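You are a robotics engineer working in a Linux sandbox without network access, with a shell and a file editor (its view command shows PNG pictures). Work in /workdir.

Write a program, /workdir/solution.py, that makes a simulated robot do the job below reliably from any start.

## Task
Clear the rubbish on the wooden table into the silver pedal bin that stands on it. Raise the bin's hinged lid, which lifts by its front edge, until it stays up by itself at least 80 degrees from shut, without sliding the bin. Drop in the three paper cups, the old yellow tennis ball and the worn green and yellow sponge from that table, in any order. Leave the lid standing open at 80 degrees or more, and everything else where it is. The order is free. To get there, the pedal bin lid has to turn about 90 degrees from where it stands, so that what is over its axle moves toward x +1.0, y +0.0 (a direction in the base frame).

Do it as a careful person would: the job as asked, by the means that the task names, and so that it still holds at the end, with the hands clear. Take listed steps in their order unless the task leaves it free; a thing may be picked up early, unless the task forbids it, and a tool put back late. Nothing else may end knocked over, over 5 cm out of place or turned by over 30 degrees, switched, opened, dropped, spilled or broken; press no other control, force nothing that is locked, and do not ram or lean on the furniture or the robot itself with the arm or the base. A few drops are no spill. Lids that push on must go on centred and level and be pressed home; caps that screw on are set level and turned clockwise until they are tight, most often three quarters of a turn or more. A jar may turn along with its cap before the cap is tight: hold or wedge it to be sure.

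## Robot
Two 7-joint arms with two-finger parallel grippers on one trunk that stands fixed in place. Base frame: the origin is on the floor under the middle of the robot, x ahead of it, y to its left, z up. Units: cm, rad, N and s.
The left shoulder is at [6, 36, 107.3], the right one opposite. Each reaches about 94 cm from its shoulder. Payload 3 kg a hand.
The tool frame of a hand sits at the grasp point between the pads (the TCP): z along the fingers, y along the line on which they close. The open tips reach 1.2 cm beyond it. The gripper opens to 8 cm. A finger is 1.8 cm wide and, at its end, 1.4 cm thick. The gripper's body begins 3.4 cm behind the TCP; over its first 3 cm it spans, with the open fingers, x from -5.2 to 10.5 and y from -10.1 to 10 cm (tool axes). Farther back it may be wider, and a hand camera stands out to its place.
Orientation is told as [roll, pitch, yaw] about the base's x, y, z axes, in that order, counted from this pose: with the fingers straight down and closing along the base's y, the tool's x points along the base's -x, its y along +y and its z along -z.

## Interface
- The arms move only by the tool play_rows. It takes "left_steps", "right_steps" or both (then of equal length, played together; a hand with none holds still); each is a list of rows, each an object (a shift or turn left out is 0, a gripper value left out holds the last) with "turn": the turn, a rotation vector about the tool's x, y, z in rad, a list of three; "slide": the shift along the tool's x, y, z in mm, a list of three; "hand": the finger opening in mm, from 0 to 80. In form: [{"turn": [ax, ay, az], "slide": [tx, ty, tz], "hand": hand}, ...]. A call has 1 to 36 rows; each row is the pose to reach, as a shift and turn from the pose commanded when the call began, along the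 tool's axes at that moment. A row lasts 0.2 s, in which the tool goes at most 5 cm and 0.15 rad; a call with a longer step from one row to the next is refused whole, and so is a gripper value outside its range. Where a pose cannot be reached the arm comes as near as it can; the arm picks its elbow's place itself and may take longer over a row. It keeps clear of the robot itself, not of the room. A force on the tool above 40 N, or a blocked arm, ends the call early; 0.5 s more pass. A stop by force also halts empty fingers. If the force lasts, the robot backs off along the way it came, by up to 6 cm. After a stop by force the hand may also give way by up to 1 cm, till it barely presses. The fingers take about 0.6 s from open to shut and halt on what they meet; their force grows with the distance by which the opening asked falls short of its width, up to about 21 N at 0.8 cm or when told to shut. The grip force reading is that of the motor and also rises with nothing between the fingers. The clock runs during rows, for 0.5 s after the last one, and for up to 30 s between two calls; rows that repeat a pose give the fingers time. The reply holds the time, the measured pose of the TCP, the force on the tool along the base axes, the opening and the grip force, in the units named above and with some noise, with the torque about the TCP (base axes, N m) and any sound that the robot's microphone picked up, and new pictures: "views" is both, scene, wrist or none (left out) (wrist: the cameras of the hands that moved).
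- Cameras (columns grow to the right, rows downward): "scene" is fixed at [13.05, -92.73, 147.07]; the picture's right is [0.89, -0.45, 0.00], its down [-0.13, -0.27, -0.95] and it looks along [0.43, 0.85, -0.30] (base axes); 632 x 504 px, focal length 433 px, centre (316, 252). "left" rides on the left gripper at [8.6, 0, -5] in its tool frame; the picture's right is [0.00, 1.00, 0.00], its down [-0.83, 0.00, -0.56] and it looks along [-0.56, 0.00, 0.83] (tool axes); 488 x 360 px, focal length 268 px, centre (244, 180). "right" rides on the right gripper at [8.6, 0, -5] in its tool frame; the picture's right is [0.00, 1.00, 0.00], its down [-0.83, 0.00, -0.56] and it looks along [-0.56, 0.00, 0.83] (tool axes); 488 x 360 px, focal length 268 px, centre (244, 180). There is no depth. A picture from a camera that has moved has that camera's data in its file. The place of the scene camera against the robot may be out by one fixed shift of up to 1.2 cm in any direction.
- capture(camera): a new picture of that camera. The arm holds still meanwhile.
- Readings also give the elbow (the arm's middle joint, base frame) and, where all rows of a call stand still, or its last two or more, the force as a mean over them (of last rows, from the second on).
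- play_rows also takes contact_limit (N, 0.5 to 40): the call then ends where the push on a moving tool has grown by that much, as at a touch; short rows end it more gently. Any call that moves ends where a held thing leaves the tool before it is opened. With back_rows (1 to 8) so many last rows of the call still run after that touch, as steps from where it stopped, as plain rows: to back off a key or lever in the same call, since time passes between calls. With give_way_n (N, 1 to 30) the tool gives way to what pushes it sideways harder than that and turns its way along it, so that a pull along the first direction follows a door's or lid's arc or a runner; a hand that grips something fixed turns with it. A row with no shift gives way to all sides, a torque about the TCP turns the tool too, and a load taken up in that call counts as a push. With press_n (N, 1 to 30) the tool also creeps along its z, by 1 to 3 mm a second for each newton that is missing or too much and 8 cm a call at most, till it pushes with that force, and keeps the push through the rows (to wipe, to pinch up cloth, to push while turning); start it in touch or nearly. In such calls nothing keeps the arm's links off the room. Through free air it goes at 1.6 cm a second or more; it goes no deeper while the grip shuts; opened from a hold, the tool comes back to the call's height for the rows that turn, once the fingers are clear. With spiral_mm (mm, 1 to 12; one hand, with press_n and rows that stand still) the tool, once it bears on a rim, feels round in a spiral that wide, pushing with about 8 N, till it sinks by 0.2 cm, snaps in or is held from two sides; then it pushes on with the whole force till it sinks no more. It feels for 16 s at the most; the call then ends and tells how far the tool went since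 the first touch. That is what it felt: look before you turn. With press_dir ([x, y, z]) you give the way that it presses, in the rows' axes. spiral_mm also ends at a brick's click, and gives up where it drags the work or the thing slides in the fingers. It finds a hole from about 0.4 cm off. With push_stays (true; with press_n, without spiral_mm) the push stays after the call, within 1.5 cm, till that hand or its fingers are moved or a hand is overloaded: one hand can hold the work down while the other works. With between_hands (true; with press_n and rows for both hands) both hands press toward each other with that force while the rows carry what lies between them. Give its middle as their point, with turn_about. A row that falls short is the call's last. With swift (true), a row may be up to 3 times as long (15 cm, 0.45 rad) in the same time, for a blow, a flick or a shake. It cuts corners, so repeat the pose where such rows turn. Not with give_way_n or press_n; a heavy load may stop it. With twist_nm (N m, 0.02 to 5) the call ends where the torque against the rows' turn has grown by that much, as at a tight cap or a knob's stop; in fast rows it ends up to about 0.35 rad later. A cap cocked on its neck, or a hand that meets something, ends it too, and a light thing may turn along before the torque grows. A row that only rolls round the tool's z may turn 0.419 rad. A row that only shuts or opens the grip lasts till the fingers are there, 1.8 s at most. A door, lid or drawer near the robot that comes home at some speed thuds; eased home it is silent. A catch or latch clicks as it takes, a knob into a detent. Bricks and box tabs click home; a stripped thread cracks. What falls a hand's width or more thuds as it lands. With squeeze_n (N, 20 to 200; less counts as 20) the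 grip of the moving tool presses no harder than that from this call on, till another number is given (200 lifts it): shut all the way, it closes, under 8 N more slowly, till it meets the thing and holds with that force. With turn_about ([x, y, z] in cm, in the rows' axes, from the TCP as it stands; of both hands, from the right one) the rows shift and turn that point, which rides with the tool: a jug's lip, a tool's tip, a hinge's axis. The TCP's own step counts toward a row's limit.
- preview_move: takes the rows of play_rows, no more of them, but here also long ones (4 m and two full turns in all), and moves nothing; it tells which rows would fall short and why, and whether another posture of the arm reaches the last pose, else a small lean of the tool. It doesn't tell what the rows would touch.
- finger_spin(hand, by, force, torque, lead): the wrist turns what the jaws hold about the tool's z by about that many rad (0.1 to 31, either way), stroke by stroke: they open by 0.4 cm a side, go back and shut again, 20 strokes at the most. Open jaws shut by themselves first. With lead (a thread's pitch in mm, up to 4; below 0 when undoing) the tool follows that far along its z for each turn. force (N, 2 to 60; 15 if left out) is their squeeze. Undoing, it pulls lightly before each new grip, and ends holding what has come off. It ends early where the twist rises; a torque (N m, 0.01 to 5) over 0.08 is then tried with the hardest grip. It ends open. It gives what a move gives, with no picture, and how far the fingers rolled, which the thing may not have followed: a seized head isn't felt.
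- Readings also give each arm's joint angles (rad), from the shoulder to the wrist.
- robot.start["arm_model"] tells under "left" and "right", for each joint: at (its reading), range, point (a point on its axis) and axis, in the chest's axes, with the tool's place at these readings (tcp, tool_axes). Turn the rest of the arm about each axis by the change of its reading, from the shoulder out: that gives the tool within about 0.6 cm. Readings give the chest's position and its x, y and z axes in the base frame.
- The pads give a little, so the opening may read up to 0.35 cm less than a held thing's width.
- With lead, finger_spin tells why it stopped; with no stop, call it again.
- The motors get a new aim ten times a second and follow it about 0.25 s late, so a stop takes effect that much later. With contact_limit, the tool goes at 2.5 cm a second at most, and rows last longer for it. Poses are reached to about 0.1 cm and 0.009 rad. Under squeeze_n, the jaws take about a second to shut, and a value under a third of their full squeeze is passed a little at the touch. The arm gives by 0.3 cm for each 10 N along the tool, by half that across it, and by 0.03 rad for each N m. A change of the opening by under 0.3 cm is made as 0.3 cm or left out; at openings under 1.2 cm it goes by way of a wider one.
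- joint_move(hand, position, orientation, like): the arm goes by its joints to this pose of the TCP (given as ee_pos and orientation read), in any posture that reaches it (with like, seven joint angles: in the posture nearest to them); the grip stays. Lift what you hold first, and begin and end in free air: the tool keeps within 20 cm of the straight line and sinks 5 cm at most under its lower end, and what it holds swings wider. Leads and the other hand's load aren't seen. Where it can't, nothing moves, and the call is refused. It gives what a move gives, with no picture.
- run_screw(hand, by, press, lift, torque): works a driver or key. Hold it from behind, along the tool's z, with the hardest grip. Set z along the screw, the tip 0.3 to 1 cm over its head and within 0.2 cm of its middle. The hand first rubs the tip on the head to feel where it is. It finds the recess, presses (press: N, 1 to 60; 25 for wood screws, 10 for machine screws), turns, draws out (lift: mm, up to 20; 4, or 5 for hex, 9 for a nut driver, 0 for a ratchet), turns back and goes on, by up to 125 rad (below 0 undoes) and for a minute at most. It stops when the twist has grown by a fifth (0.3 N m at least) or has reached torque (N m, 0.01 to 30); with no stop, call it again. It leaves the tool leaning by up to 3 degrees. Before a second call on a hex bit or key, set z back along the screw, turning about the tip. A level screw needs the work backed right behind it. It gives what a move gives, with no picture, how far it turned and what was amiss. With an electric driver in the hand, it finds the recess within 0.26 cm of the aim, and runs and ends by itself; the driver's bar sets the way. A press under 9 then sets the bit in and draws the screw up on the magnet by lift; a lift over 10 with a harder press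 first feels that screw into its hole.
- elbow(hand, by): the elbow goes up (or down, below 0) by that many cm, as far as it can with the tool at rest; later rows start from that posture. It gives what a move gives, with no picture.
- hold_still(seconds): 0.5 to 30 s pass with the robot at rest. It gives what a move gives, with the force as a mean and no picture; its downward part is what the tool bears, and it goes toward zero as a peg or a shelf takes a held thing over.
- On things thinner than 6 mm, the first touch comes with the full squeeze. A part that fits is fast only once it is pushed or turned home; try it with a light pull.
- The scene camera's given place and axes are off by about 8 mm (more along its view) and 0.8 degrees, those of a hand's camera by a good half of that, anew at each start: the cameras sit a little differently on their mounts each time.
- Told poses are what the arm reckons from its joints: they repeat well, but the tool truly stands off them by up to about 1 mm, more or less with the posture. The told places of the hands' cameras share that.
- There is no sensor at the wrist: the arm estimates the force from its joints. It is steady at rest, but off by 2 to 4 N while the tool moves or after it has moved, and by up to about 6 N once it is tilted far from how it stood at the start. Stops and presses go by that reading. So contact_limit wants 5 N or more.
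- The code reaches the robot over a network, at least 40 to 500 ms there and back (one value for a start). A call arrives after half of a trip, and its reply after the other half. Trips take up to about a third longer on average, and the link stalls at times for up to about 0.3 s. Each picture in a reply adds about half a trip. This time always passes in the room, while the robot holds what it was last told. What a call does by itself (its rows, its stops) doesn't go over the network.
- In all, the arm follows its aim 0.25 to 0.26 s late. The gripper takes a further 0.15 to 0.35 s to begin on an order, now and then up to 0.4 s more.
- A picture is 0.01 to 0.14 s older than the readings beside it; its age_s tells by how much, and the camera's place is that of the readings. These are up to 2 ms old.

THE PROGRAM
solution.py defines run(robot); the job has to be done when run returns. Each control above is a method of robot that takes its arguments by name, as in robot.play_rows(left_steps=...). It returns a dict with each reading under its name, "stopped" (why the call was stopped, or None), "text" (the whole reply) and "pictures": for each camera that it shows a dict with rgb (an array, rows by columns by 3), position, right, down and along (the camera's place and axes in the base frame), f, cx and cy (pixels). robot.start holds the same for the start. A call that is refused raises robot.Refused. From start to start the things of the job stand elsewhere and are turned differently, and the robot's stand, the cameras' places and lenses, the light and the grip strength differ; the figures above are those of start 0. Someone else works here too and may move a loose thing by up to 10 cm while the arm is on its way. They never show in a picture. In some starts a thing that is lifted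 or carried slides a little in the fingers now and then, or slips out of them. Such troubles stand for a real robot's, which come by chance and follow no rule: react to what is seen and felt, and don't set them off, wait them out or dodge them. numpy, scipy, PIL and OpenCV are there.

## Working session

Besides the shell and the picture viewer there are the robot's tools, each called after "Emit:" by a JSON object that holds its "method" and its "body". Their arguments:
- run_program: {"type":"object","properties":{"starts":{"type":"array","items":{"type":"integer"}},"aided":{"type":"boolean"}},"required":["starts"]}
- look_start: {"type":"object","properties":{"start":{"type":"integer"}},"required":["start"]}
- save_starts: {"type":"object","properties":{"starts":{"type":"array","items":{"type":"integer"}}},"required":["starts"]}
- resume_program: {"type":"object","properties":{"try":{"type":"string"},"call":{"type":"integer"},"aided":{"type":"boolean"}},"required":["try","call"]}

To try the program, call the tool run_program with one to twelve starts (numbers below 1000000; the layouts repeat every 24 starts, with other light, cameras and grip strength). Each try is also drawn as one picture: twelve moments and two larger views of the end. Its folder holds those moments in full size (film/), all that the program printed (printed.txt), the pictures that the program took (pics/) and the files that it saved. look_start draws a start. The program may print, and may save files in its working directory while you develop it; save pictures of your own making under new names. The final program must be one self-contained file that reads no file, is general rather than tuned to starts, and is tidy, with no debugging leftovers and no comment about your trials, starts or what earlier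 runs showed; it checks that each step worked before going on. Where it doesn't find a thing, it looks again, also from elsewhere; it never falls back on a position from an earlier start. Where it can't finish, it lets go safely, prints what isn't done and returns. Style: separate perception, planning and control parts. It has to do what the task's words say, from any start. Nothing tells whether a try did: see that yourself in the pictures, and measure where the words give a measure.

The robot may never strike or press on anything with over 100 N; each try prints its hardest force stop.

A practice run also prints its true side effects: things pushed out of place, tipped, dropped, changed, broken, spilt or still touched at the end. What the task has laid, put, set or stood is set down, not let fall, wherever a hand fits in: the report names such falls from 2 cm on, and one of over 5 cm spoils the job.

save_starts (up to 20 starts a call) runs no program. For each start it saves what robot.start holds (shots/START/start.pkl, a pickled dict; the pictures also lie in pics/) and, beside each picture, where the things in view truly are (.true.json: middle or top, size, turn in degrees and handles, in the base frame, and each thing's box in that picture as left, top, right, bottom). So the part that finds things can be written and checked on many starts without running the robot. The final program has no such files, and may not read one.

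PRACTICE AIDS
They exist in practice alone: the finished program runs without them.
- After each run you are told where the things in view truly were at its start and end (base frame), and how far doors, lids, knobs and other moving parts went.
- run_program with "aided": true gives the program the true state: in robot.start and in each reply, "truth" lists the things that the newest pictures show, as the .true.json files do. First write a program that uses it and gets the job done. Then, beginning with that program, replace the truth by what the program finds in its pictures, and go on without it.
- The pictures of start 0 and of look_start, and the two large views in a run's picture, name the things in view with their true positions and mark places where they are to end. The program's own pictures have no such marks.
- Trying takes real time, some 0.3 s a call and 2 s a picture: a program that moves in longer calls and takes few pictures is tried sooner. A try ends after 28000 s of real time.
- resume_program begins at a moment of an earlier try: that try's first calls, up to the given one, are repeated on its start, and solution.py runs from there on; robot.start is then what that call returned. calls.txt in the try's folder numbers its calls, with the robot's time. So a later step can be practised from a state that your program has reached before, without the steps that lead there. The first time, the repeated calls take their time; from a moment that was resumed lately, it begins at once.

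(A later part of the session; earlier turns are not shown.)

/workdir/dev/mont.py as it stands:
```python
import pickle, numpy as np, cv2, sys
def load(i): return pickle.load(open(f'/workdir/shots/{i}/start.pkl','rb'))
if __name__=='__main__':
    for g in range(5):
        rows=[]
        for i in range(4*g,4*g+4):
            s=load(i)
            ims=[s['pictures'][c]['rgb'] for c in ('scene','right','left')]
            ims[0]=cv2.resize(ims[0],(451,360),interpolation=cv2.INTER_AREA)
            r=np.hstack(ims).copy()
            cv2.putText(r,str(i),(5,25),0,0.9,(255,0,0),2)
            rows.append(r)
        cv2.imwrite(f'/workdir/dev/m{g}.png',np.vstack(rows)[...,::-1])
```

```bash
cd /workdir; cat dev/p4_job.py dev/devtail.py dev/build.sh
```

```text
# ======================================================================================
# The job
# ======================================================================================

OPEN = 8.0
TOUCH = 8.0                 # N; a careful move ends at this push
LID_TRIES, PICK_TRIES = 4, 20
BIN_FOUND = 0.15


class Setback(Exception):
    """A step has not worked out: the hand is to withdraw, and the table to be looked at afresh."""


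class Job:
    def __init__(self, robot):
        self.hands = Hands(robot)
        self.arms = {hand: Arm(hand, robot.start) for hand in HANDS}
        self.mounts = {}
        self.bin, self.things, self.clutter = None, [], None
        self.seen_closely = []
        self.due = dict(RUBBISH)
        self.failures = []
        self.way_out = []

    def run(self):
        """Do the job and return what is left undone, in words."""
        for hand in HANDS:
            self.calibrate(hand)
        if not self.locate_bin():
            return ["the bin was not found, so nothing was moved"]
        if not self.open_lid():
            return ["the lid could not be raised, so the rubbish is still on the table"]
        self.clear_table()
        undone = [f"{count} x {kind} not put into the bin" for kind, count in self.due.items() if count > 0]
        undone += [f"a {thing.kind} is still on the table" for thing in self.things if self.due[thing.kind] <= 0]
        return undone + ([] if self.open_lid() else ["the lid does not stand open"])

    # Moving

    def go(self, hand, stations, way_out, **options):
        """Move, keeping the stations by which the hand would get clear from this stretch."""
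        self.way_out = way_out
        if not self.hands.move(hand, stations, **options):
            raise Setback(f"the {hand} hand did not get where it was sent")

    def set_out(self, route):
        if not self.hands.take_posture(route.hand, self.arms[route.hand].ready_pose(), route.posture):
            raise Setback(f"the {route.hand} arm did not take its posture")

    def withdraw(self, hand):
        """Go by the way out to the ready pose."""
        arm = self.arms[hand]
        self.hands.move(hand, self.way_out)
        self.way_out = []
        self.hands.move(hand, [arm.ready_pose()], opening=OPEN)
        self.hands.take_posture(hand, arm.ready_pose(), arm.ready_postures()[0])

    def attempt(self, step, route, *arguments):
        """Carry out a step along a route and withdraw. True if the step worked."""
        try:
            self.set_out(route)
            step(route, *arguments)
            return True
        except Setback as setback:
            print(f"Setback: {setback}.")
            return False
        finally:
            self.withdraw(route.hand)

    def scene(self, hand, without=None):
        other = HANDS[1 - HANDS.index(hand)]
        return Scene(self.bin, [thing for thing in self.things if thing is not without], self.clutter,
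                     self.arms[other].balls(self.hands.posture(other)))

    # Looking

    def view(self, hand):
        return View(self.hands.picture(hand), self.hands.pose(hand), self.hands.width(hand),
                    self.mounts.get(hand, np.zeros(3)))

    def look(self, hand):
        return self.view(hand).without_fingers()

    def calibrate(self, hand):
        first = self.view(hand)
        self.withdraw(hand)
        self.mounts[hand] = find_mount([first, self.view(hand)])

    def look_from(self, hand, poses):
        views = []
        for pose in poses:
            self.hands.move(hand, [pose])
            views.append(self.look(hand))
        self.withdraw(hand)
        return views

    def table_views(self, widely=False):
        views = [self.look(hand) for hand in HANDS]
        for hand in HANDS if widely else ():
            views += self.look_from(hand, self.arms[hand].search_poses())
        return views

    def locate_bin(self):
        for widely in (False, True):
            self.bin, score = find_bin(self.table_views(widely))
            if score > BIN_FOUND:
                return True
        return False

    def survey(self, widely=False):
        """Find anew where the bin, the rubbish and the clutter are. Returns the views."""
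        views = self.table_views(widely)
        bin_, score = refind_bin(views[:2], self.bin, 11)
        if score > BIN_FOUND and np.linalg.norm(bin_.foot - self.bin.foot) > 2:
            self.bin = bin_
        self.things = [next((close for close in reversed(self.seen_closely)
                             if following(thing.pose, thing, close) and apart(thing, close) < 1.5), thing)
                       for thing in find_rubbish(views, self.bin)]
        self.clutter = Clutter(views[:2], self.bin, self.things)
        return views

    def measure_lid(self):
        views = []
        for hand, arm in self.arms.items():
            place = arm.ready_pose().place
            views += self.look_from(hand, [Pose(place, pointing(azimuth_of(self.bin.lid().place - place), 0.45))])
        angle = find_lid_angle(views, self.bin)
        self.bin = replace(self.bin, lid_angle=angle)
        print(f"The lid stands at {np.degrees(angle):.0f} degrees.")

    # The lid

    def open_lid(self):
        """See to it that the lid stands open. True if it does."""
        tried = []
        self.measure_lid()
        while self.bin.lid_angle < LID_ENOUGH and len(tried) < LID_TRIES:
            self.survey()
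            routes = [route for hand, arm in self.arms.items() if (route := plan_lid(arm, self.scene(hand)))]
            if not routes:
                break
            route = min(routes, key=lambda route: route.cost + 3 * tried.count(route.hand))
            tried.append(route.hand)
            self.attempt(self.raise_lid, route)
            self.measure_lid()
        return self.bin.lid_angle >= LID_ENOUGH

    def raise_lid(self, route):
        """Hook the shut fingertips under the lid's tab and carry it along its arc."""
        hand, over = route.hand, route.stations[0]
        self.go(hand, [over], [], opening=0.0)
        bin_, score = refind_bin([self.look(hand)], self.bin, 2.5)
        shift = bin_.foot - self.bin.foot
        if score < BIN_FOUND / 2 or np.linalg.norm(shift) > 2.5:
            raise Setback("the bin is not where it was seen before")
        self.bin = bin_
        before, hook, *arc, backed, clear = (station.shifted(shift) for station in route.stations[1:])
        self.go(hand, [before], [over])
        self.go(hand, [hook], [before, over], contact_limit=TOUCH)
        if not self.hands.move(hand, arc, pace=1.5, eased=False):
            self.way_out = [self.hands.pose(hand).backed(10), clear]
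            raise Setback("the lid did not go all the way")
        self.way_out = [backed, clear]

    # The rubbish

    def clear_table(self):
        """Dispose of one thing after another until a survey shows no more that can be reached."""
        for _ in range(PICK_TRIES):
            if not mouth_is_open(self.survey(), self.bin) and not self.open_lid():
                return
            choice = self.choose()
            if not choice and max(self.due.values()) > 0:
                self.survey(widely=True)
                choice = self.choose()
            if not choice:
                return
            route, thing = choice
            if not self.attempt(self.dispose_of, route, thing):
                self.failures.append((route.hand, thing))
        self.survey()

    def failures_at(self, thing, hands=HANDS):
        return sum(hand in hands and apart(thing, other) < 2.5 for hand, other in self.failures)

    def choose(self):
        """The next thing, from the front of the table to the back, and a route for it; or None."""
        for thing in sorted(self.things, key=lambda thing: (self.failures_at(thing), thing.pose.place[0])):
            routes = [plan_disposal(arm, self.scene(hand, thing), thing, self.failures_at(thing, [hand]))
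                      for hand, arm in self.arms.items()]
            if any(routes) and self.failures_at(thing) < 5:
                return min(filter(None, routes), key=lambda route: route.cost
                           + 2 * self.failures_at(thing, [route.hand])), thing
        return None

    def approach(self, route, thing):
        """Bring the fingers to the thing, looking twice on the way. Returns the thing and the grasp."""
        hand, (staging, _, grasp, *_) = route.hand, route.stations
        scene = self.scene(hand, thing)
        self.go(hand, [staging], [], opening=route.opening)
        way_out = [staging]
        for distance in (LOOK_BACK, LOOK_BACK / 2):
            self.go(hand, [grasp.backed(distance)], way_out)
            way_out = [grasp.backed(LOOK_BACK), staging]
            seen = find_again(self.look(hand), thing)
            grasp = seen and following(grasp, thing, seen)
            if not grasp:
                raise Setback(f"the {thing.kind} is not where it was seen before")
            thing = seen
            if np.isinf(grasp_cost(scene, thing, grasp, route.opening)):
                self.seen_closely.append(thing)
                raise Setback(f"there is too little room at the {thing.kind}")
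        self.go(hand, [grasp.backed(5), grasp], way_out, contact_limit=TOUCH)
        return thing, grasp

    def dispose_of(self, route, thing):
        hand, staging = route.hand, route.stations[0]
        scene = self.scene(hand, thing)
        thing, grasp = self.approach(route, thing)
        if not self.hands.holds_something(hand):
            self.hands.grip(hand, route.opening)
            raise Setback(f"the fingers missed the {thing.kind}")
        lifted, load = grasp.shifted(LIFT * UP), load_balls(thing, grasp)
        try:
            self.go(hand, [lifted], [lifted, staging], pace=3.0)
            self.go(hand, [staging], [staging])
            drop = plan_drop(self.arms[hand], scene, self.hands.posture(hand), load, route.opening)
            if not drop:
                raise Setback("there is no way to the bin")
            outside, over, release = drop.stations
            self.go(hand, [outside], [staging])
            self.go(hand, [over, release], [over, outside, staging])
            if self.hands.width(hand) <= EMPTY_WIDTH:
                raise Setback("the hand came to the bin empty")
        except Setback:
            if self.hands.holds_something(hand):
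                self.put_back(hand, lifted, grasp, route)
                raise
            if is_over_mouth(self.bin, self.hands.pose(hand).to_base(load[:, :3]).mean(0)):
                self.due[thing.kind] -= 1
            raise Setback(f"the {thing.kind} slipped out of the fingers")
        self.let_go(hand, release, over, route.opening)
        self.way_out = [outside, staging]
        self.due[thing.kind] -= 1
        print(f"Dropped a {thing.kind} into the bin.")

    def let_go(self, hand, release, over, opening):
        """Open the fingers over the bin, and again if the thing has stayed on one of them."""
        for opening in (opening, OPEN, OPEN):
            self.hands.move(hand, [release])
            self.hands.grip(hand, opening)
            self.hands.move(hand, [over])
            if not self.hands.holds_something(hand):
                return

    def put_back(self, hand, lifted, grasp, route):
        """Set what the hand holds down where it was taken from."""
        self.hands.move(hand, self.way_out + [lifted, grasp.shifted(4 * UP)])
        self.hands.move(hand, [grasp], contact_limit=TOUCH)
        self.hands.grip(hand, route.opening)
        self.way_out = [grasp.backed(LOOK_BACK), route.stations[0]]


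def run(robot):
    undone = Job(robot).run()
    print("Not done: " + "; ".join(undone) + "." if undone else "The rubbish is in the bin and the lid stands open.")


# ---- dev only
import pickle
class Spy:
    def __init__(s,robot):
        s.r=robot; s.start=robot.start; s.Refused=robot.Refused; s.n=0; s.last=robot.start; s.log=[]
    def __getattr__(s,name):
        def call(**kw):
            s.n+=1
            try: rep=getattr(s.r,name)(**kw)
            except s.Refused as e: print('   REFUSED',s.n,name,e); raise
            if 'time_s' in rep: s.last=rep
            notes=[l for l in rep['text'].split('\n') if l and not l.startswith(('left_','right_','chest','time_s','taken')) and 'joints allow' not in l and 'every row' not in l and l!='heard: thud']
            if notes or rep['stopped']: print('   [%d %s t=%s]'%(s.n,name,s.last['time_s']),rep['stopped'],notes)
            for c,p in (rep.get('pictures') or {}).items():
                import inspect
                fs=[f.function for f in inspect.stack()]
                tag=next((t for f,t in (('calibrate','cal'),('measure_lid','lidlook'),('approach','look'),('raise_lid','overtab'),('look_from','wide'),('table_views','survey')) if f in fs),'')
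                if c!='scene': s.log.append(dict(n=s.n,cam=c,pic=p,tag=tag,truth=rep.get('truth'),pos=s.last[c+'_ee_pos'],ori=s.last[c+'_orientation'],width=s.last[c+'_width']))
            return rep
        return call
_run=run
_approach=Job.approach
def approach(self,route,thing):
    t,g=_approach(self,route,thing)
    print('  ',t.kind,t.pose.place[:2].round(1),'up%.1f'%t.pose.axes[2,2],'s%.2f/%.2f'%(thing.score,t.score),'d%.1f'%apart(t,thing),route.hand,'c%.1f'%route.cost,'n',self.hands.robot.n,end=' ')
    return t,g
Job.approach=approach
_raise=Job.raise_lid
def raise_lid(self,route):
    b=self.bin.foot; _raise(self,route); print('   bin',b[:2].round(1),self.bin.foot[:2].round(1),'%.1f'%np.degrees(self.bin.heading),route.hand)
Job.raise_lid=raise_lid
def run(robot):
    robot=Spy(robot)
    try: _run(robot); print('time',robot.last['time_s'])
    finally: pickle.dump(robot.log,open('log.pkl','wb'))
#!/bin/sh
# build.sh [extra files]: concatenates the parts into solution.py
cd /workdir/dev
python3 - "$@" <<'P'
import sys
parts=[open(f).read().strip('\n') for f in ['p0_head.py','p1_see.py','p2_plan.py','p3_ctl.py','p4_job.py']+sys.argv[1:]]
src='\n\n\n'.join(parts)+'\n'; compile(src,'s','exec'); open('/workdir/solution.py','w').write(src); print(len(src.split('\n')),'lines')
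P
```

Emit:
{"method": "run_program", "body": {"starts": [0]}}

```text
start 0: the program ran to its end; ended at 315 s after 149 calls; force stops 0; side effects: none; picture: runs/010_start0/film.png
truly, at the start (base frame, cm): pedal bin lid middle [74.9, -10.0, 112.3], turned to -0.0 degrees (shut 0.0, open 94.0); paper cup middle [65.1, -37.1, 81.6], turned -116.0 degrees; pedal bin middle [75.0, -10.0, 93.2], turned -90.0 degrees; paper cup middle [60.1, 23.6, 81.6], turned 112.0 degrees; paper cup middle [79.7, -35.8, 81.6], turned -142.0 degrees; tennis ball middle [78.4, 22.4, 79.3], turned 37.0 degrees; sponge middle [47.1, 26.5, 77.6]
truly, at the end (base frame, cm): pedal bin lid middle [88.6, -10.0, 123.5], turned to 88.6 degrees (shut 0.0, open 94.0); pedal bin middle [75.0, -10.0, 93.2], turned -90.0 degrees
truly, parts that move: pedal bin lid turns from 0 (shut) to 94 (open) degrees: -0 at the start, -0 to 88.6 on the way, 88.6 at the end; pedal turns from 0 (shut) to 6 (open) degrees: -0 at the start, -0 to -0 on the way, -0 at the end; table box left latch turns from 0 (shut) to 150 (open) degrees: 148 at the start, 148 to 148 on the way, 148 at the end; table box carry handle turns from 0 (shut) to 92 (open) degrees: -0 at the start, -0 to -0 on the way, -0 at the end
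The lid stands at 0 degrees.
   bin [ 74.7 -10.6] [74.8 -9.7] -4.2 right
The lid stands at 90 degrees.
   sponge [47.  26.6] up1.0 s0.89/0.98 d0.6 right c1.4 n 41 Dropped a sponge into the bin.
Setback: the cup is not where it was seen before.
   cup [58.9 28.9] up1.0 s0.78/0.88 d0.5 right c1.2 n 69 Dropped a cup into the bin.
   cup [ 65.1 -36.9] up1.0 s0.71/0.69 d0.3 right c0.6 n 88 Dropped a cup into the bin.
   ball [78.4 22.1] up1.0 s0.63/0.83 d0.1 left c1.9 n 108 Dropped a ball into the bin.
   cup [ 79.7 -35.7] up1.0 s0.72/0.81 d0.5 right c3.0 n 129 Dropped a cup into the bin.
The lid stands at 91 degrees.
The rubbish is in the bin and the lid stands open.
time 314.5
```

View /workdir/runs/010_start0/film.png

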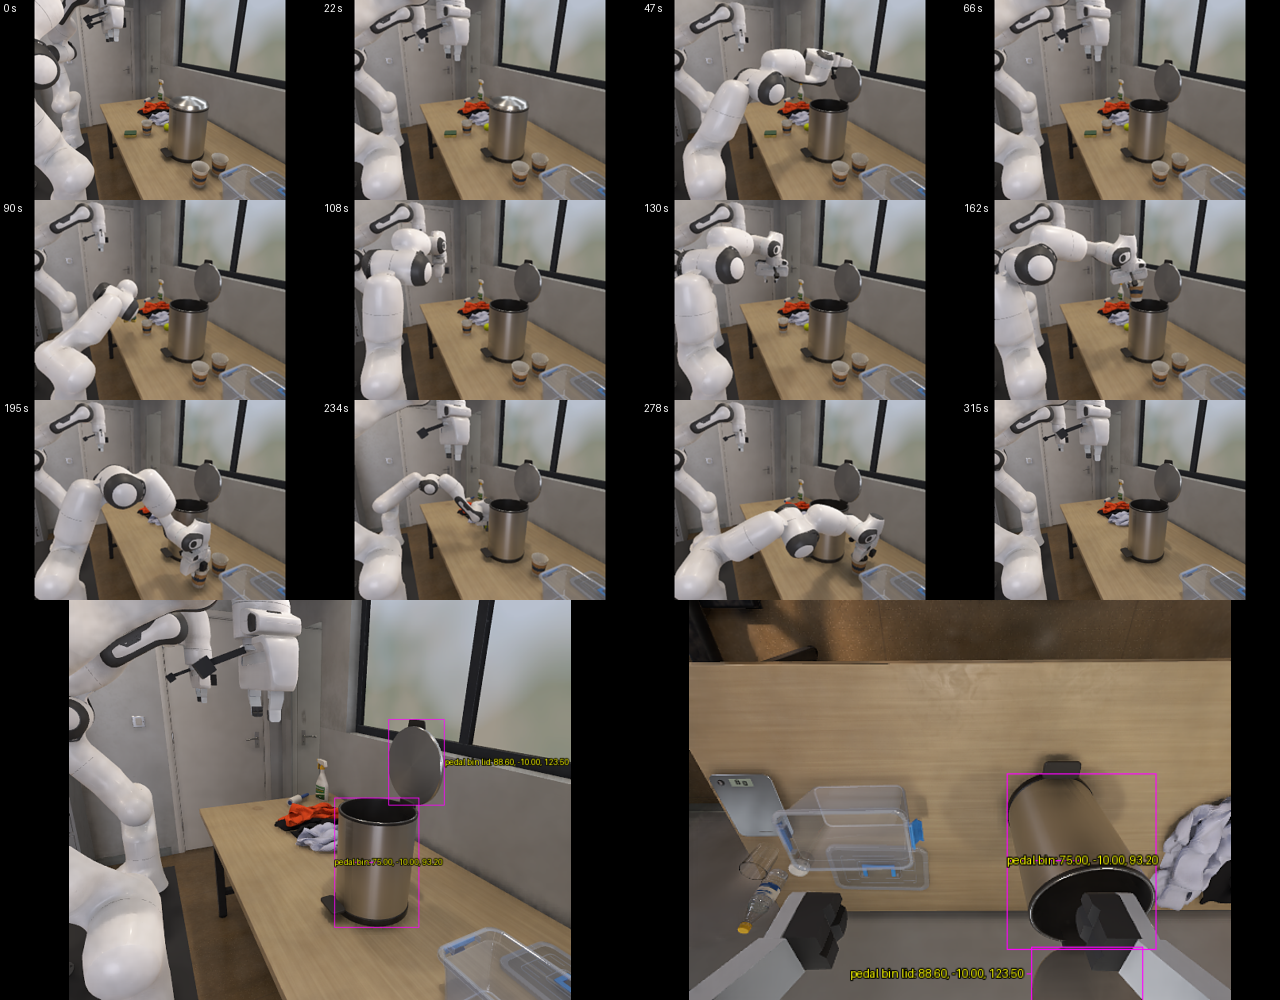

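```bash
cd /workdir; ls runs/010_start0 runs/010_start0/pics | head -60; cat dev/data.py dev/see.py; cat runs/010_start0/calls.txt | head -40
```

```text
runs/010_start0:
calls.txt
film
film.png
log.pkl
pics
printed.txt
solution.py

runs/010_start0/pics:
000_left.json
000_left.png
000_right.json
000_right.png
000_scene.json
000_scene.png
001_left.json
001_left.png
004_left.json
004_left.png
005_right.json
005_right.png
009_right.json
009_right.png
010_left.json
010_left.png
011_right.json
011_right.png
014_left.json
014_left.png
017_right.json
017_right.png
020_left.json
020_left.png
021_right.json
021_right.png
025_right.json
025_right.png
036_left.json
036_left.png
040_right.json
040_right.png
042_left.json
042_left.png
043_right.json
043_right.png
048_right.json
048_right.png
050_right.json
050_right.png
068_left.json
068_left.png
069_right.json
069_right.png
073_right.json
073_right.png
075_right.json
075_right.png
079_left.json
079_left.png
import pickle,glob
exec(open('/workdir/dev/p0_head.py').read())
def logs(pat='009_start*'):
    for d in sorted(glob.glob('/workdir/runs/'+pat)):
        try: yield d.split('/')[-1],pickle.load(open(d+'/log.pkl','rb'))
        except FileNotFoundError: pass
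def toolpose(l): return Pose(np.array(l['pos']),Rotation.from_euler('xyz',l['ori']).as_matrix()@FINGERS_DOWN)
def grid(T,cols,out='/workdir/dev/s.png'):
    T=list(T)
    while len(T)%cols: T.append(T[0]*0)
    cv2.imwrite(out,np.vstack([np.hstack(T[i:i+cols]) for i in range(0,len(T),cols)])[...,::-1])
from data import *
from mont import load
import time,sys
exec(open('/workdir/dev/p1_see.py').read())
np.set_printoptions(precision=2,suppress=True,linewidth=170)
def mounts(L):
    return {h:(find_mount([View(l['pic'],toolpose(l),l['width'])]),0) for h in HANDS for l in [[l for l in L if l['cam']==h and l['tag']=='survey'][0]]}
def view(l,M): return View(l['pic'],toolpose(l),l['width'],M[l['cam']][0]).without_fingers()
def truebin(L): return np.array([x for x in L[0]['truth']+L[1]['truth'] if x['name']=='pedal bin'][0]['centre'])*[1,1,0]+76*UP
1 0.1 s capture
2 2.9 s play_rows
3 4.3 s joint_move
4 4.5 s capture
5 5.4 s capture
6 7.5 s play_rows
7 9.0 s joint_move
8 9.1 s capture
9 10.0 s capture
10 10.2 s capture
11 14.8 s play_rows
12 14.9 s capture
13 17.7 s play_rows
14 19.7 s play_rows
15 19.8 s capture
16 22.1 s play_rows
17 22.3 s capture
18 22.6 s capture
19 32.1 s joint_move
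20 35.5 s play_rows
21 35.6 s capture
22 37.5 s play_rows
23 40.2 s play_rows
24 47.2 s play_rows
25 50.2 s play_rows
26 53.4 s play_rows
27 55.1 s joint_move
28 57.7 s play_rows
29 57.8 s capture
30 60.6 s play_rows
31 62.8 s play_rows
32 62.9 s capture
33 65.3 s play_rows
34 65.4 s capture
35 65.6 s capture
36 76.1 s play_rows
37 79.3 s play_rows
38 79.5 s capture
39 81.0 s play_rows
40 81.1 s capture
```

Emit:
{"method": "run_program", "body": {"starts": [12,13,14,15,18,1]}}

```text
start 12: the program ran to its end; ended at 300 s after 141 calls; force stops 0; side effects: none; picture: runs/011_start12/film.png
truly, at the start (base frame, cm): pedal bin lid middle [64.9, 0.0, 112.3], turned to -0.0 degrees (shut 0.0, open 94.0); paper cup middle [60.2, -24.1, 81.6], turned -180.0 degrees; pedal bin middle [65.0, 0.0, 93.2], turned -90.0 degrees; paper cup middle [50.5, 38.5, 81.6], turned -77.0 degrees; paper cup middle [72.4, -22.8, 81.6], turned -25.0 degrees; tennis ball middle [68.6, 20.1, 79.3], turned 131.0 degrees; sponge middle [28.4, 34.1, 77.6]
truly, at the end (base frame, cm): pedal bin lid middle [78.8, 0.0, 123.5], turned to 89.5 degrees (shut 0.0, open 94.0); pedal bin middle [65.0, 0.0, 93.2], turned -90.0 degrees
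truly, parts that move: pedal bin lid turns from 0 (shut) to 94 (open) degrees: -0 at the start, -0 to 89.5 on the way, 89.5 at the end; pedal turns from 0 (shut) to 6 (open) degrees: -0 at the start, -0 to -0 on the way, -0 at the end; table box left latch turns from 0 (shut) to 150 (open) degrees: 148 at the start, 148 to 148 on the way, 148 at the end; table box carry handle turns from 0 (shut) to 92 (open) degrees: -0 at the start, -0 to -0 on the way, -0 at the end
The lid stands at 0 degrees.
   bin [65.5  0.2] [65.2 -0.2] 0.6 left
The lid stands at 89 degrees.
   sponge [28.4 34. ] up1.0 s0.95/0.99 d0.2 left c6.1 n 41 Dropped a sponge into the bin.
   cup [50.5 38.5] up1.0 s0.65/0.85 d0.5 left c1.2 n 61 Dropped a cup into the bin.
   cup [ 60.2 -24. ] up1.0 s0.68/0.73 d1.1 right c0.5 n 80 Dropped a cup into the bin.
   ball [68.8 20.1] up1.0 s0.66/0.89 d0.3 left c2.1 n 100 Dropped a ball into the bin.
   cup [ 72.5 -22.9] up1.0 s0.74/0.84 d1.2 right c0.8 n 121 Dropped a cup into the bin.
The lid stands at 89 degrees.
The rubbish is in the bin and the lid stands open.
time 300.4

start 13: the program ran to its end; ended at 440 s after 202 calls; force stops 0; side effects: none; picture: runs/011_start13/film.png
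truly, at the start (base frame, cm): pedal bin lid middle [74.9, 5.0, 112.3], turned to -0.0 degrees (shut 0.0, open 94.0); paper cup middle [61.5, -26.2, 81.6], turned -25.0 degrees; pedal bin middle [75.0, 5.0, 93.2], turned -90.0 degrees; paper cup middle [87.4, 28.7, 81.6], turned 47.0 degrees; paper cup middle [76.0, -21.3, 81.6], turned -119.0 degrees; tennis ball middle [61.4, 41.0, 79.3], turned 49.0 degrees; sponge middle [53.8, 11.8, 77.6]
truly, at the end (base frame, cm): pedal bin lid middle [88.5, 5.0, 123.5], turned to 88.2 degrees (shut 0.0, open 94.0); pedal bin middle [75.0, 5.0, 93.2], turned -90.0 degrees; paper cup middle [78.9, 11.3, 93.7], turned -150.0 degrees
truly, parts that move: pedal bin lid turns from 0 (shut) to 94 (open) degrees: -0 at the start, -0 to 88.2 on the way, 88.2 at the end; pedal turns from 0 (shut) to 6 (open) degrees: -0 at the start, -0 to -0 on the way, -0 at the end; table box left latch turns from 0 (shut) to 150 (open) degrees: 148 at the start, 148 to 148 on the way, 148 at the end; table box right latch turns from 0 (shut) to 150 (open) degrees: 148 at the start, 148 to 148 on the way, 148 at the end; table box carry handle turns from 0 (shut) to 92 (open) degrees: -0 at the start, -0 to -0 on the way, -0 at the end; dial turns from 0 (shut) to 355 (open) degrees: 0 at the start, 0 to 0 on the way, 0 at the end
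The lid stands at 60 degrees.
   bin [74.7  5.5] [74.6  5.1] -0.7 left
The lid stands at 0 degrees.
   bin [74.6  5.1] [74.6  5.4] -0.7 right
The lid stands at 90 degrees.
   sponge [53.4 11.7] up1.0 s0.91/0.81 d0.9 right c12.4 n 58 Dropped a sponge into the bin.
   ball [61.3 41. ] up1.0 s0.66/0.83 d0.7 left c2.6 n 77 Dropped a ball into the bin.
   cup [ 61.6 -26.3] up1.0 s0.58/0.59 d0.8 left c1.0 n 96 Dropped a cup into the bin.
   cup [ 76.  -21.1] up1.0 s0.73/0.63 d0.6 right c1.1 n 116 Dropped a cup into the bin.
   cup [87.5 28.7] up1.0 s0.65/0.75 d1.0 left c1.3 n 137 Dropped a cup into the bin.
Setback: the cup is not where it was seen before.
Setback: the cup is not where it was seen before.
Setback: the cup is not where it was seen before.
Setback: the cup is not where it was seen before.
Setback: the cup is not where it was seen before.
The lid stands at 90 degrees.
Not done: a cup is still on the table.
time 440.5

start 14: the program ran to its end; ended at 317 s after 146 calls; force stops 0; side effects: none; picture: runs/011_start14/film.png
truly, at the start (base frame, cm): pedal bin lid middle [64.9, -10.0, 112.3], turned to -0.0 degrees (shut 0.0, open 94.0); paper cup middle [56.1, -31.8, 81.6], turned -81.0 degrees; pedal bin middle [65.0, -10.0, 93.2], turned -90.0 degrees; paper cup middle [54.2, 10.6, 81.6], turned -32.0 degrees; paper cup middle [88.9, -28.0, 81.6], turned 80.0 degrees; tennis ball middle [70.1, 13.5, 79.3], turned 27.0 degrees; sponge middle [53.6, 25.7, 77.6]
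truly, at the end (base frame, cm): pedal bin lid middle [78.8, -10.0, 123.5], turned to 89.4 degrees (shut 0.0, open 94.0); pedal bin middle [65.0, -10.0, 93.2], turned -90.0 degrees; paper cup middle [66.2, -14.2, 94.4], turned 74.0 degrees
truly, parts that move: pedal bin lid turns from 0 (shut) to 94 (open) degrees: -0 at the start, -0 to 89.4 on the way, 89.4 at the end; pedal turns from 0 (shut) to 6 (open) degrees: -0 at the start, -0 to -0 on the way, -0 at the end; table box left latch turns from 0 (shut) to 150 (open) degrees: 148 at the start, 148 to 148 on the way, 148 at the end; table box carry handle turns from 0 (shut) to 92 (open) degrees: -0 at the start, -0 to -0 on the way, -0 at the end
The lid stands at 0 degrees.
   bin [ 65.2 -10. ] [65.1 -9.9] -0.5 right
The lid stands at 89 degrees.
   sponge [53.5 25.6] up1.0 s0.91/0.94 d0.2 right c5.0 n 42 Dropped a sponge into the bin.
   cup [54.3 10.5] up1.0 s0.77/0.79 d0.6 right c0.5 n 63 Dropped a cup into the bin.
   cup [ 56.4 -31.7] up1.0 s0.66/0.69 d0.3 right c0.5 n 83 Dropped a cup into the bin.
   ball [70.1 13.6] up1.0 s0.65/0.88 d0.5 left c1.0 n 103 Dropped a ball into the bin.
   cup [ 89.1 -28. ] up1.0 s0.75/0.83 d1.0 right c2.5 n 125 Dropped a cup into the bin.
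The lid stands at 89 degrees.
The rubbish is in the bin and the lid stands open.
time 317.0

start 15: the program ran to its end; ended at 308 s after 140 calls; force stops 0; side effects: none; picture: runs/011_start15/film.png
truly, at the start (base frame, cm): pedal bin lid middle [64.9, 0.0, 112.3], turned to -0.0 degrees (shut 0.0, open 94.0); paper cup middle [58.2, -29.7, 81.6], turned 34.0 degrees; pedal bin middle [65.0, 0.0, 93.2], turned -90.0 degrees; paper cup middle [71.9, 28.6, 81.6], turned 112.0 degrees; paper cup middle [81.2, -26.0, 81.6], turned 168.0 degrees; tennis ball middle [52.7, 38.1, 79.3], turned 8.0 degrees; sponge middle [59.7, 22.0, 77.6]
truly, at the end (base frame, cm): pedal bin lid middle [78.4, 0.0, 123.6], turned to 87.7 degrees (shut 0.0, open 94.0); pedal bin middle [65.0, 0.0, 93.2], turned -90.0 degrees
truly, parts that move: pedal bin lid turns from 0 (shut) to 94 (open) degrees: -0 at the start, -0 to 87.7 on the way, 87.7 at the end; pedal turns from 0 (shut) to 6 (open) degrees: -0 at the start, -0 to -0 on the way, -0 at the end; table box left latch turns from 0 (shut) to 150 (open) degrees: 148 at the start, 148 to 148 on the way, 148 at the end; table box carry handle turns from 0 (shut) to 92 (open) degrees: -0 at the start, -0 to -0 on the way, -0 at the end; table box right latch turns from 0 (shut) to 150 (open) degrees: 148 at the start, 148 to 148 on the way, 148 at the end
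The lid stands at 0 degrees.
   bin [64.1  0.1] [64.5  0.3] -0.7 left
The lid stands at 89 degrees.
   ball [52.4 38. ] up1.0 s0.61/0.79 d0.6 left c3.3 n 42 Dropped a ball into the bin.
   cup [ 58.3 -29.7] up1.0 s0.73/0.47 d0.2 left c1.0 n 63 Dropped a cup into the bin.
   sponge [59.7 22.3] up1.0 s0.85/0.97 d1.1 left c2.1 n 83 Dropped a sponge into the bin.
   cup [71.8 28.6] up1.0 s0.75/0.88 d0.7 left c0.9 n 102 Dropped a cup into the bin.
   cup [ 81.1 -25.8] up1.0 s0.66/0.60 d0.3 right c0.7 n 121 Dropped a cup into the bin.
The lid stands at 90 degrees.
The rubbish is in the bin and the lid stands open.
time 308.1

start 18: the program ran to its end; ended at 499 s after 194 calls; force stops 1, the hardest at 40 N; side effects: none; picture: runs/011_start18/film.png
truly, at the start (base frame, cm): pedal bin lid middle [59.9, 15.0, 112.3], turned to -0.0 degrees (shut 0.0, open 94.0); paper cup middle [50.7, -9.0, 81.6], turned -170.0 degrees; pedal bin middle [60.0, 15.0, 93.2], turned -90.0 degrees; paper cup middle [47.9, 42.0, 81.6], turned 77.0 degrees; paper cup middle [68.8, -7.0, 81.6], turned 38.0 degrees; tennis ball middle [82.2, 40.9, 79.3], turned -101.0 degrees; sponge middle [26.6, 23.4, 77.6]
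truly, at the end (base frame, cm): pedal bin lid middle [73.7, 15.0, 123.5], turned to 89.0 degrees (shut 0.0, open 94.0); pedal bin middle [60.0, 15.0, 93.2], turned -90.0 degrees
truly, parts that move: pedal bin lid turns from 0 (shut) to 94 (open) degrees: -0 at the start, -0 to 89 on the way, 89 at the end; pedal turns from 0 (shut) to 6 (open) degrees: -0 at the start, -0 to -0 on the way, -0 at the end; table box left latch turns from 0 (shut) to 150 (open) degrees: 148 at the start, 148 to 148 on the way, 148 at the end; table box right latch turns from 0 (shut) to 150 (open) degrees: 148 at the start, 148 to 148 on the way, 148 at the end; table box carry handle turns from 0 (shut) to 92 (open) degrees: -0 at the start, -0 to -0 on the way, -0 at the end; dial turns from 0 (shut) to 355 (open) degrees: 0 at the start, 0 to 0 on the way, 0 at the end; kitchen scale tare button slides from 0 (shut) to 2 (open) mm: -0 at the start, -0 to -0 on the way, -0 at the end
9 play_rows t=367.5] None ['stops so far: 1, the hardest at 40 N']
Dropped a ball into the bin.
   [150 play_rows t=370.9] None ['stops so far: 1, the hardest at 40 N']
   [151 play_rows t=377.1] None ['stops so far: 1, the hardest at 40 N']
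   [152 joint_move t=379.2] None ['stops so far: 1, the hardest at 40 N']
   [155 joint_move t=385.3] None ['stops so far: 1, the hardest at 40 N']
   [156 play_rows t=390.6] None ['stops so far: 1, the hardest at 40 N']
   [157 play_rows t=393.6] None ['stops so far: 1, the hardest at 40 N']
Setback: the cup is not where it was seen before.
   [159 play_rows t=397.4] None ['stops so far: 1, the hardest at 40 N']
   [160 play_rows t=402.7] None ['stops so far: 1, the hardest at 40 N']
   [161 joint_move t=404.4] None ['stops so far: 1, the hardest at 40 N']
   [164 play_rows t=415.3] None ['stops so far: 1, the hardest at 40 N']
   [165 play_rows t=418.3] None ['stops so far: 1, the hardest at 40 N']
Setback: the cup is not where it was seen before.
   [167 play_rows t=422.1] None ['stops so far: 1, the hardest at 40 N']
   [168 play_rows t=427.5] None ['stops so far: 1, the hardest at 40 N']
   [171 joint_move t=434.4] None ['stops so far: 1, the hardest at 40 N']
   [172 play_rows t=439.9] None ['stops so far: 1, the hardest at 40 N']
   [173 play_rows t=443.0] None ['stops so far: 1, the hardest at 40 N']
Setback: the cup is not where it was seen before.
   [175 play_rows t=447.8] None ['stops so far: 1, the hardest at 40 N']
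   [176 play_rows t=453.2] None ['stops so far: 1, the hardest at 40 N']
   [177 joint_move t=454.9] None ['stops so far: 1, the hardest at 40 N']
   [180 joint_move t=461.2] None ['stops so far: 1, the hardest at 40 N']
   [181 play_rows t=466.9] None ['stops so far: 1, the hardest at 40 N']
   [182 play_rows t=470.0] None ['stops so far: 1, the hardest at 40 N']
Setback: the cup is not where it was seen before.
   [184 play_rows t=473.9] None ['stops so far: 1, the hardest at 40 N']
   [185 play_rows t=479.6] None ['stops so far: 1, the hardest at 40 N']
   [186 joint_move t=481.7] None ['stops so far: 1, the hardest at 40 N']
   [189 play_rows t=488.2] None ['stops so far: 1, the hardest at 40 N']
   [191 play_rows t=491.2] None ['stops so far: 1, the hardest at 40 N']
   [192 play_rows t=494.5] None ['stops so far: 1, the hardest at 40 N']
   [194 play_rows t=498.4] None ['stops so far: 1, the hardest at 40 N']
The lid stands at 88 degrees.
Not done: a cup is still on the table.
time 498.4

start 1: the program ran to its end; ended at 517 s after 204 calls; force stops 0; side effects: cup broken; picture: runs/011_start1/film.png
truly, at the start (base frame, cm): pedal bin lid middle [64.9, 10.0, 112.3], turned to -0.0 degrees (shut 0.0, open 94.0); paper cup middle [70.5, -18.7, 81.6], turned 103.0 degrees; pedal bin middle [65.0, 10.0, 93.2], turned -90.0 degrees; paper cup middle [72.9, 37.2, 81.6], turned 85.0 degrees; paper cup middle [83.8, -1.3, 81.6], turned 83.0 degrees; tennis ball middle [84.6, 35.8, 79.3], turned 122.0 degrees; sponge middle [36.2, 23.2, 77.6]
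truly, at the end (base frame, cm): pedal bin lid middle [78.9, 10.0, 123.5], turned to 89.9 degrees (shut 0.0, open 94.0); pedal bin middle [65.0, 10.0, 93.2], turned -90.0 degrees
truly, parts that move: pedal bin lid turns from 0 (shut) to 94 (open) degrees: -0 at the start, -0 to 89.9 on the way, 89.9 at the end; pedal turns from 0 (shut) to 6 (open) degrees: -0 at the start, -0 to -0 on the way, -0 at the end; table box left latch turns from 0 (shut) to 150 (open) degrees: 148 at the start, 148 to 148 on the way, 148 at the end; table box right latch turns from 0 (shut) to 150 (open) degrees: 148 at the start, 148 to 148 on the way, 148 at the end; table box carry handle turns from 0 (shut) to 92 (open) degrees: -0 at the start, -0 to -0 on the way, -0 at the end; dial turns from 0 (shut) to 355 (open) degrees: 0 at the start, 0 to 0 on the way, 0 at the end; kitchen scale tare button slides from 0 (shut) to 2 (open) mm: -0 at the start, -0 to -0 on the way, -0 at the end
The lid stands at 0 degrees.
   bin [65.5  9.8] [65.3 10. ] -0.6 left
The lid stands at 91 degrees.
   sponge [36.3 23.1] up1.0 s0.92/0.95 d0.7 right c1.2 n 41 Dropped a sponge into the bin.
Setback: the cup is not where it was seen before.
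   cup [ 70.4 -18.7] up1.0 s0.70/0.51 d0.4 right c1.1 n 70 Dropped a cup into the bin.
   cup [73.4 37.1] up1.0 s0.69/0.43 d0.8 left c4.8 n 91    [95 play_rows t=233.5] stopped in row 1 (left hand): the held thing left the tool; the commanded pose is now the measured one ['stopped in row 1 (left hand): the held thing left the tool; the commanded pose is now the measured one']
Setback: the cup slipped out of the fingers.
   cup [59.9 34. ] up0.1 s0.79/0.82 d0.8 left c4.9 n 108    [109 play_rows t=264.4] None ['heard: crack']
Dropped a cup into the bin.
   cup [83.9 -1.1] up1.0 s0.81/0.56 d0.5 right c4.7 n 129 Dropped a cup into the bin.
   ball [84.8 35.6] up1.0 s0.62/0.83 d1.2 left c1.5 n 150 Dropped a ball into the bin.
Setback: the cup is not where it was seen before.
Setback: the cup is not where it was seen before.
Setback: the cup is not where it was seen before.
Setback: the cup is not where it was seen before.
The lid stands at 92 degrees.
Not done: a cup is still on the table.
time 516.7
```

```bash
cd /workdir; grep -v "stops so far: 1, the hardest at 40 N'\]$" runs/011_start18/printed.txt | cut -c1-400; echo; head -c 2500 runs/011_start18/printed.txt
```

```text
The lid stands at 0 degrees.
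   bin [60.2 15.2] [59.8 15.1] 0.6 right
The lid stands at 88 degrees.
   sponge [26.3 23.3] up1.0 s0.92/0.97 d0.5 right c2.8 n 41 Dropped a sponge into the bin.
   cup [47.9 42. ] up1.0 s0.79/0.87 d0.6 left c0.8 n 61 Dropped a cup into the bin.
   cup [50.9 -9.1] up1.0 s0.78/0.71 d0.8 left c0.5 n 81 Dropped a cup into the bin.
   [98 play_rows t=240.3] stopped in row 11 (right hand): the force on the tool passed its limit at 40 N (the readings are from after the stop); the commanded pose is now the measured one ['stops so far: 1, the hardest at 40 N', 'stopped in row 11 (right hand): the force on the tool passed its limit at 40 N (the readings are from after the stop); the commanded pose is now the measured one']
Setback: the right hand did not get where it was sent.
Setback: the cup is not where it was seen before.
Dropped a cup into the bin.
Dropped a ball into the bin.
Setback: the cup is not where it was seen before.
Setback: the cup is not where it was seen before.
Setback: the cup is not where it was seen before.
Setback: the cup is not where it was seen before.
The lid stands at 88 degrees.
Not done: a cup is still on the table.
time 498.4

The lid stands at 0 degrees.
   bin [60.2 15.2] [59.8 15.1] 0.6 right
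The lid stands at 88 degrees.
   sponge [26.3 23.3] up1.0 s0.92/0.97 d0.5 right c2.8 n 41 Dropped a sponge into the bin.
   cup [47.9 42. ] up1.0 s0.79/0.87 d0.6 left c0.8 n 61 Dropped a cup into the bin.
   cup [50.9 -9.1] up1.0 s0.78/0.71 d0.8 left c0.5 n 81 Dropped a cup into the bin.
   [98 play_rows t=240.3] stopped in row 11 (right hand): the force on the tool passed its limit at 40 N (the readings are from after the stop); the commanded pose is now the measured one ['stops so far: 1, the hardest at 40 N', 'stopped in row 11 (right hand): the force on the tool passed its limit at 40 N (the readings are from after the stop); the commanded pose is now the measured one']
Setback: the right hand did not get where it was sent.
   [99 play_rows t=243.5] None ['stops so far: 1, the hardest at 40 N']
   [100 play_rows t=248.8] None ['stops so far: 1, the hardest at 40 N']
   [101 joint_move t=250.4] None ['stops so far: 1, the hardest at 40 N']
   [104 play_rows t=261.2] None ['stops so far: 1, the hardest at 40 N']
   [105 play_rows t=264.1] None ['stops so far: 1, the hardest at 40 N']
   [107 play_rows t=266.5] None ['stops so far: 1, the hardest at 40 N']
Setback: the cup is not where it was seen before.
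   [109 play_rows t=271.1] None ['stops so far: 1, the hardest at 40 N']
   [110 play_rows t=274.9] None ['stops so far: 1, the hardest at 40 N']
   [113 joint_move t=283.2] None ['stops so far: 1, the hardest at 40 N']
   [114 play_rows t=287.2] None ['stops so far: 1, the hardest at 40 N']
   [115 play_rows t=290.1] None ['stops so far: 1, the hardest at 40 N']
   [117 play_rows t=292.9] None ['stops so far: 1, the hardest at 40 N']
   [119 play_rows t=297.6] None ['stops so far: 1, the hardest at 40 N']
   cup [61.  -3.9] up1.0 s0.72/0.75 d0.9 right c1.4 n 119    [120 play_rows t=299.2] None ['stops so far: 1, the hardest at 40 N']
   [121 play_rows t=301.4] None ['stops so far: 1, the hardest at 40 N']
   [122 play_rows t=304.2] None ['stops so far: 1, the hardest at 40 N']
   [123 play_rows t=306.6] None ['stops so far: 1, the hardest at 40 N']
   [124 play_rows t=308.9] None ['stops so far: 1, the hardest at 40 N']
   [125 play_rows t=310.0] None ['stops so far: 1, the hardest at 40 N']
   [126 play_rows t=311.7] None ['stops so far: 1, the hardest at 40 N']
   [127 play_rows t=313.3] None ['stops so far: 1, the hardest at 40 N']
   [128 play_rows t=315.0] None ['stops so far: 1,
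```

View /workdir/runs/011_start18/film.png

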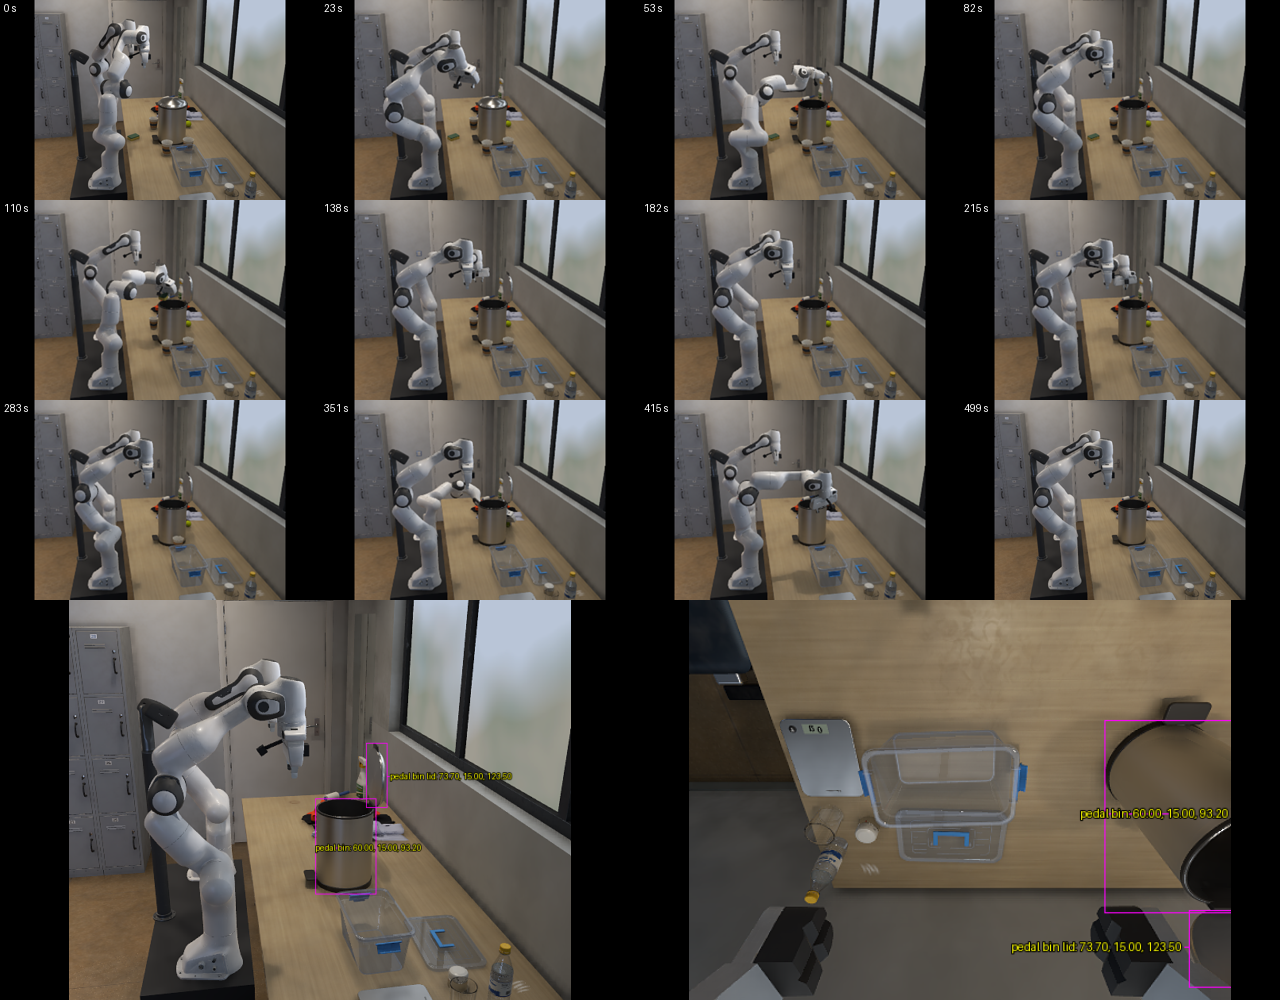

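```bash
cd /workdir; sed -n 88,102p runs/011_start18/calls.txt; ls runs/011_start18/pics | tr '\n' ' '; ls runs/011_start18/film; cat dev/v4.py
```

```text
88 211.1 s play_rows
89 212.8 s play_rows
90 215.0 s play_rows
91 218.2 s play_rows
92 222.5 s play_rows
93 224.3 s joint_move
94 224.6 s capture
95 225.2 s capture
96 231.8 s joint_move
97 237.1 s play_rows
98 240.3 s play_rows
99 243.5 s play_rows
100 248.8 s play_rows
101 250.4 s joint_move
102 250.7 s capture
000_left.json 000_left.png 000_right.json 000_right.png 000_scene.json 000_scene.png 001_left.json 001_left.png 004_left.json 004_left.png 005_right.json 005_right.png 010_right.json 010_right.png 011_left.json 011_left.png 012_right.json 012_right.png 015_left.json 015_left.png 019_right.json 019_right.png 021_left.json 021_left.png 022_right.json 022_right.png 025_right.json 025_right.png 036_left.json 036_left.png 040_right.json 040_right.png 043_left.json 043_left.png 044_right.json 044_right.png 050_right.json 050_right.png 052_right.json 052_right.png 071_left.json 071_left.png 072_right.json 072_right.png 076_left.json 076_left.png 078_left.json 078_left.png 094_left.json 094_left.png 095_right.json 095_right.png 100_left.json 100_left.png 102_left.json 102_left.png 119_left.json 119_left.png 120_right.json 120_right.png 129_left.json 129_left.png 130_right.json 130_right.png 134_right.json 134_right.png 136_right.json 136_right.png 139_left.json 139_left.png 140_right.json 140_right.png 145_right.json 145_right.png 147_right.json 147_right.png 163_left.json 163_left.png 164_right.json 164_right.png 169_left.json 169_left.png 171_left.json 171_left.png 187_left.json 187_left.png 188_right.json 188_right.png 193_right.json 193_right.png 197_left.json 197_left.png 198_right.json 198_right.png 202_right.json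 202_right.png 205_left.json 205_left.png 206_right.json 206_right.png 211_right.json 211_right.png 215_left.json 215_left.png 216_right.json 216_right.png 221_right.json 221_right.png 225_left.json 225_left.png 226_right.json 226_right.png 228_left.json 228_left.png 232_right.json 232_right.png 00_0s.png
01_23s.png
02_53s.png
03_82s.png
04_110s.png
05_138s.png
06_182s.png
07_215s.png
08_283s.png
09_351s.png
10_415s.png
11_499s.png
from see import *
SP=block(np.arange(15,105,1.5),np.arange(-90,91,1.5),[0])
def draw(im,v,parts,pose,col):
    for p in parts:
        for q in outline(v.project(pose.to_base(p.points))[0])[0]: cv2.circle(im,tuple(np.int32(q+.5)),1,col,-1)
if __name__=='__main__':
  T=[]
  for a in sys.argv[1:]:
    s,i,k=a.split(':'); name,L=next(logs('*_start'+s if '_' not in s else s)) if '_' in s else next(logs('009_start'+s)); M=mounts(L); l=L[int(i)]; v=view(l,M)
    im=l['pic']['rgb'].copy(); keep=[]
    for f in find_things(v,k,SP):
        if f.score>0.15 and all(np.linalg.norm(f.pose.place-o.pose.place)>4 for o in keep):
            keep.append(f); col=(255,0,0) if f.pose.axes[2,2]>.9 else (0,0,255); draw(im,v,OUTLINES[k],f.pose,col); cv2.putText(im,'%.2f'%f.score,tuple(np.int32(v.project(f.pose.place)[0])),0,.5,col,2)
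    m=v.maps; ev=np.nan_to_num(np.stack([np.maximum(m['sleeve'],m['felt']),np.maximum(m['foam'],m['felt']),m['paper']],-1))*255+np.nan_to_num(m['table'])[...,None]*50
    T+=[im,np.clip(ev,0,255).astype(np.uint8)]
  grid(T,4)
```

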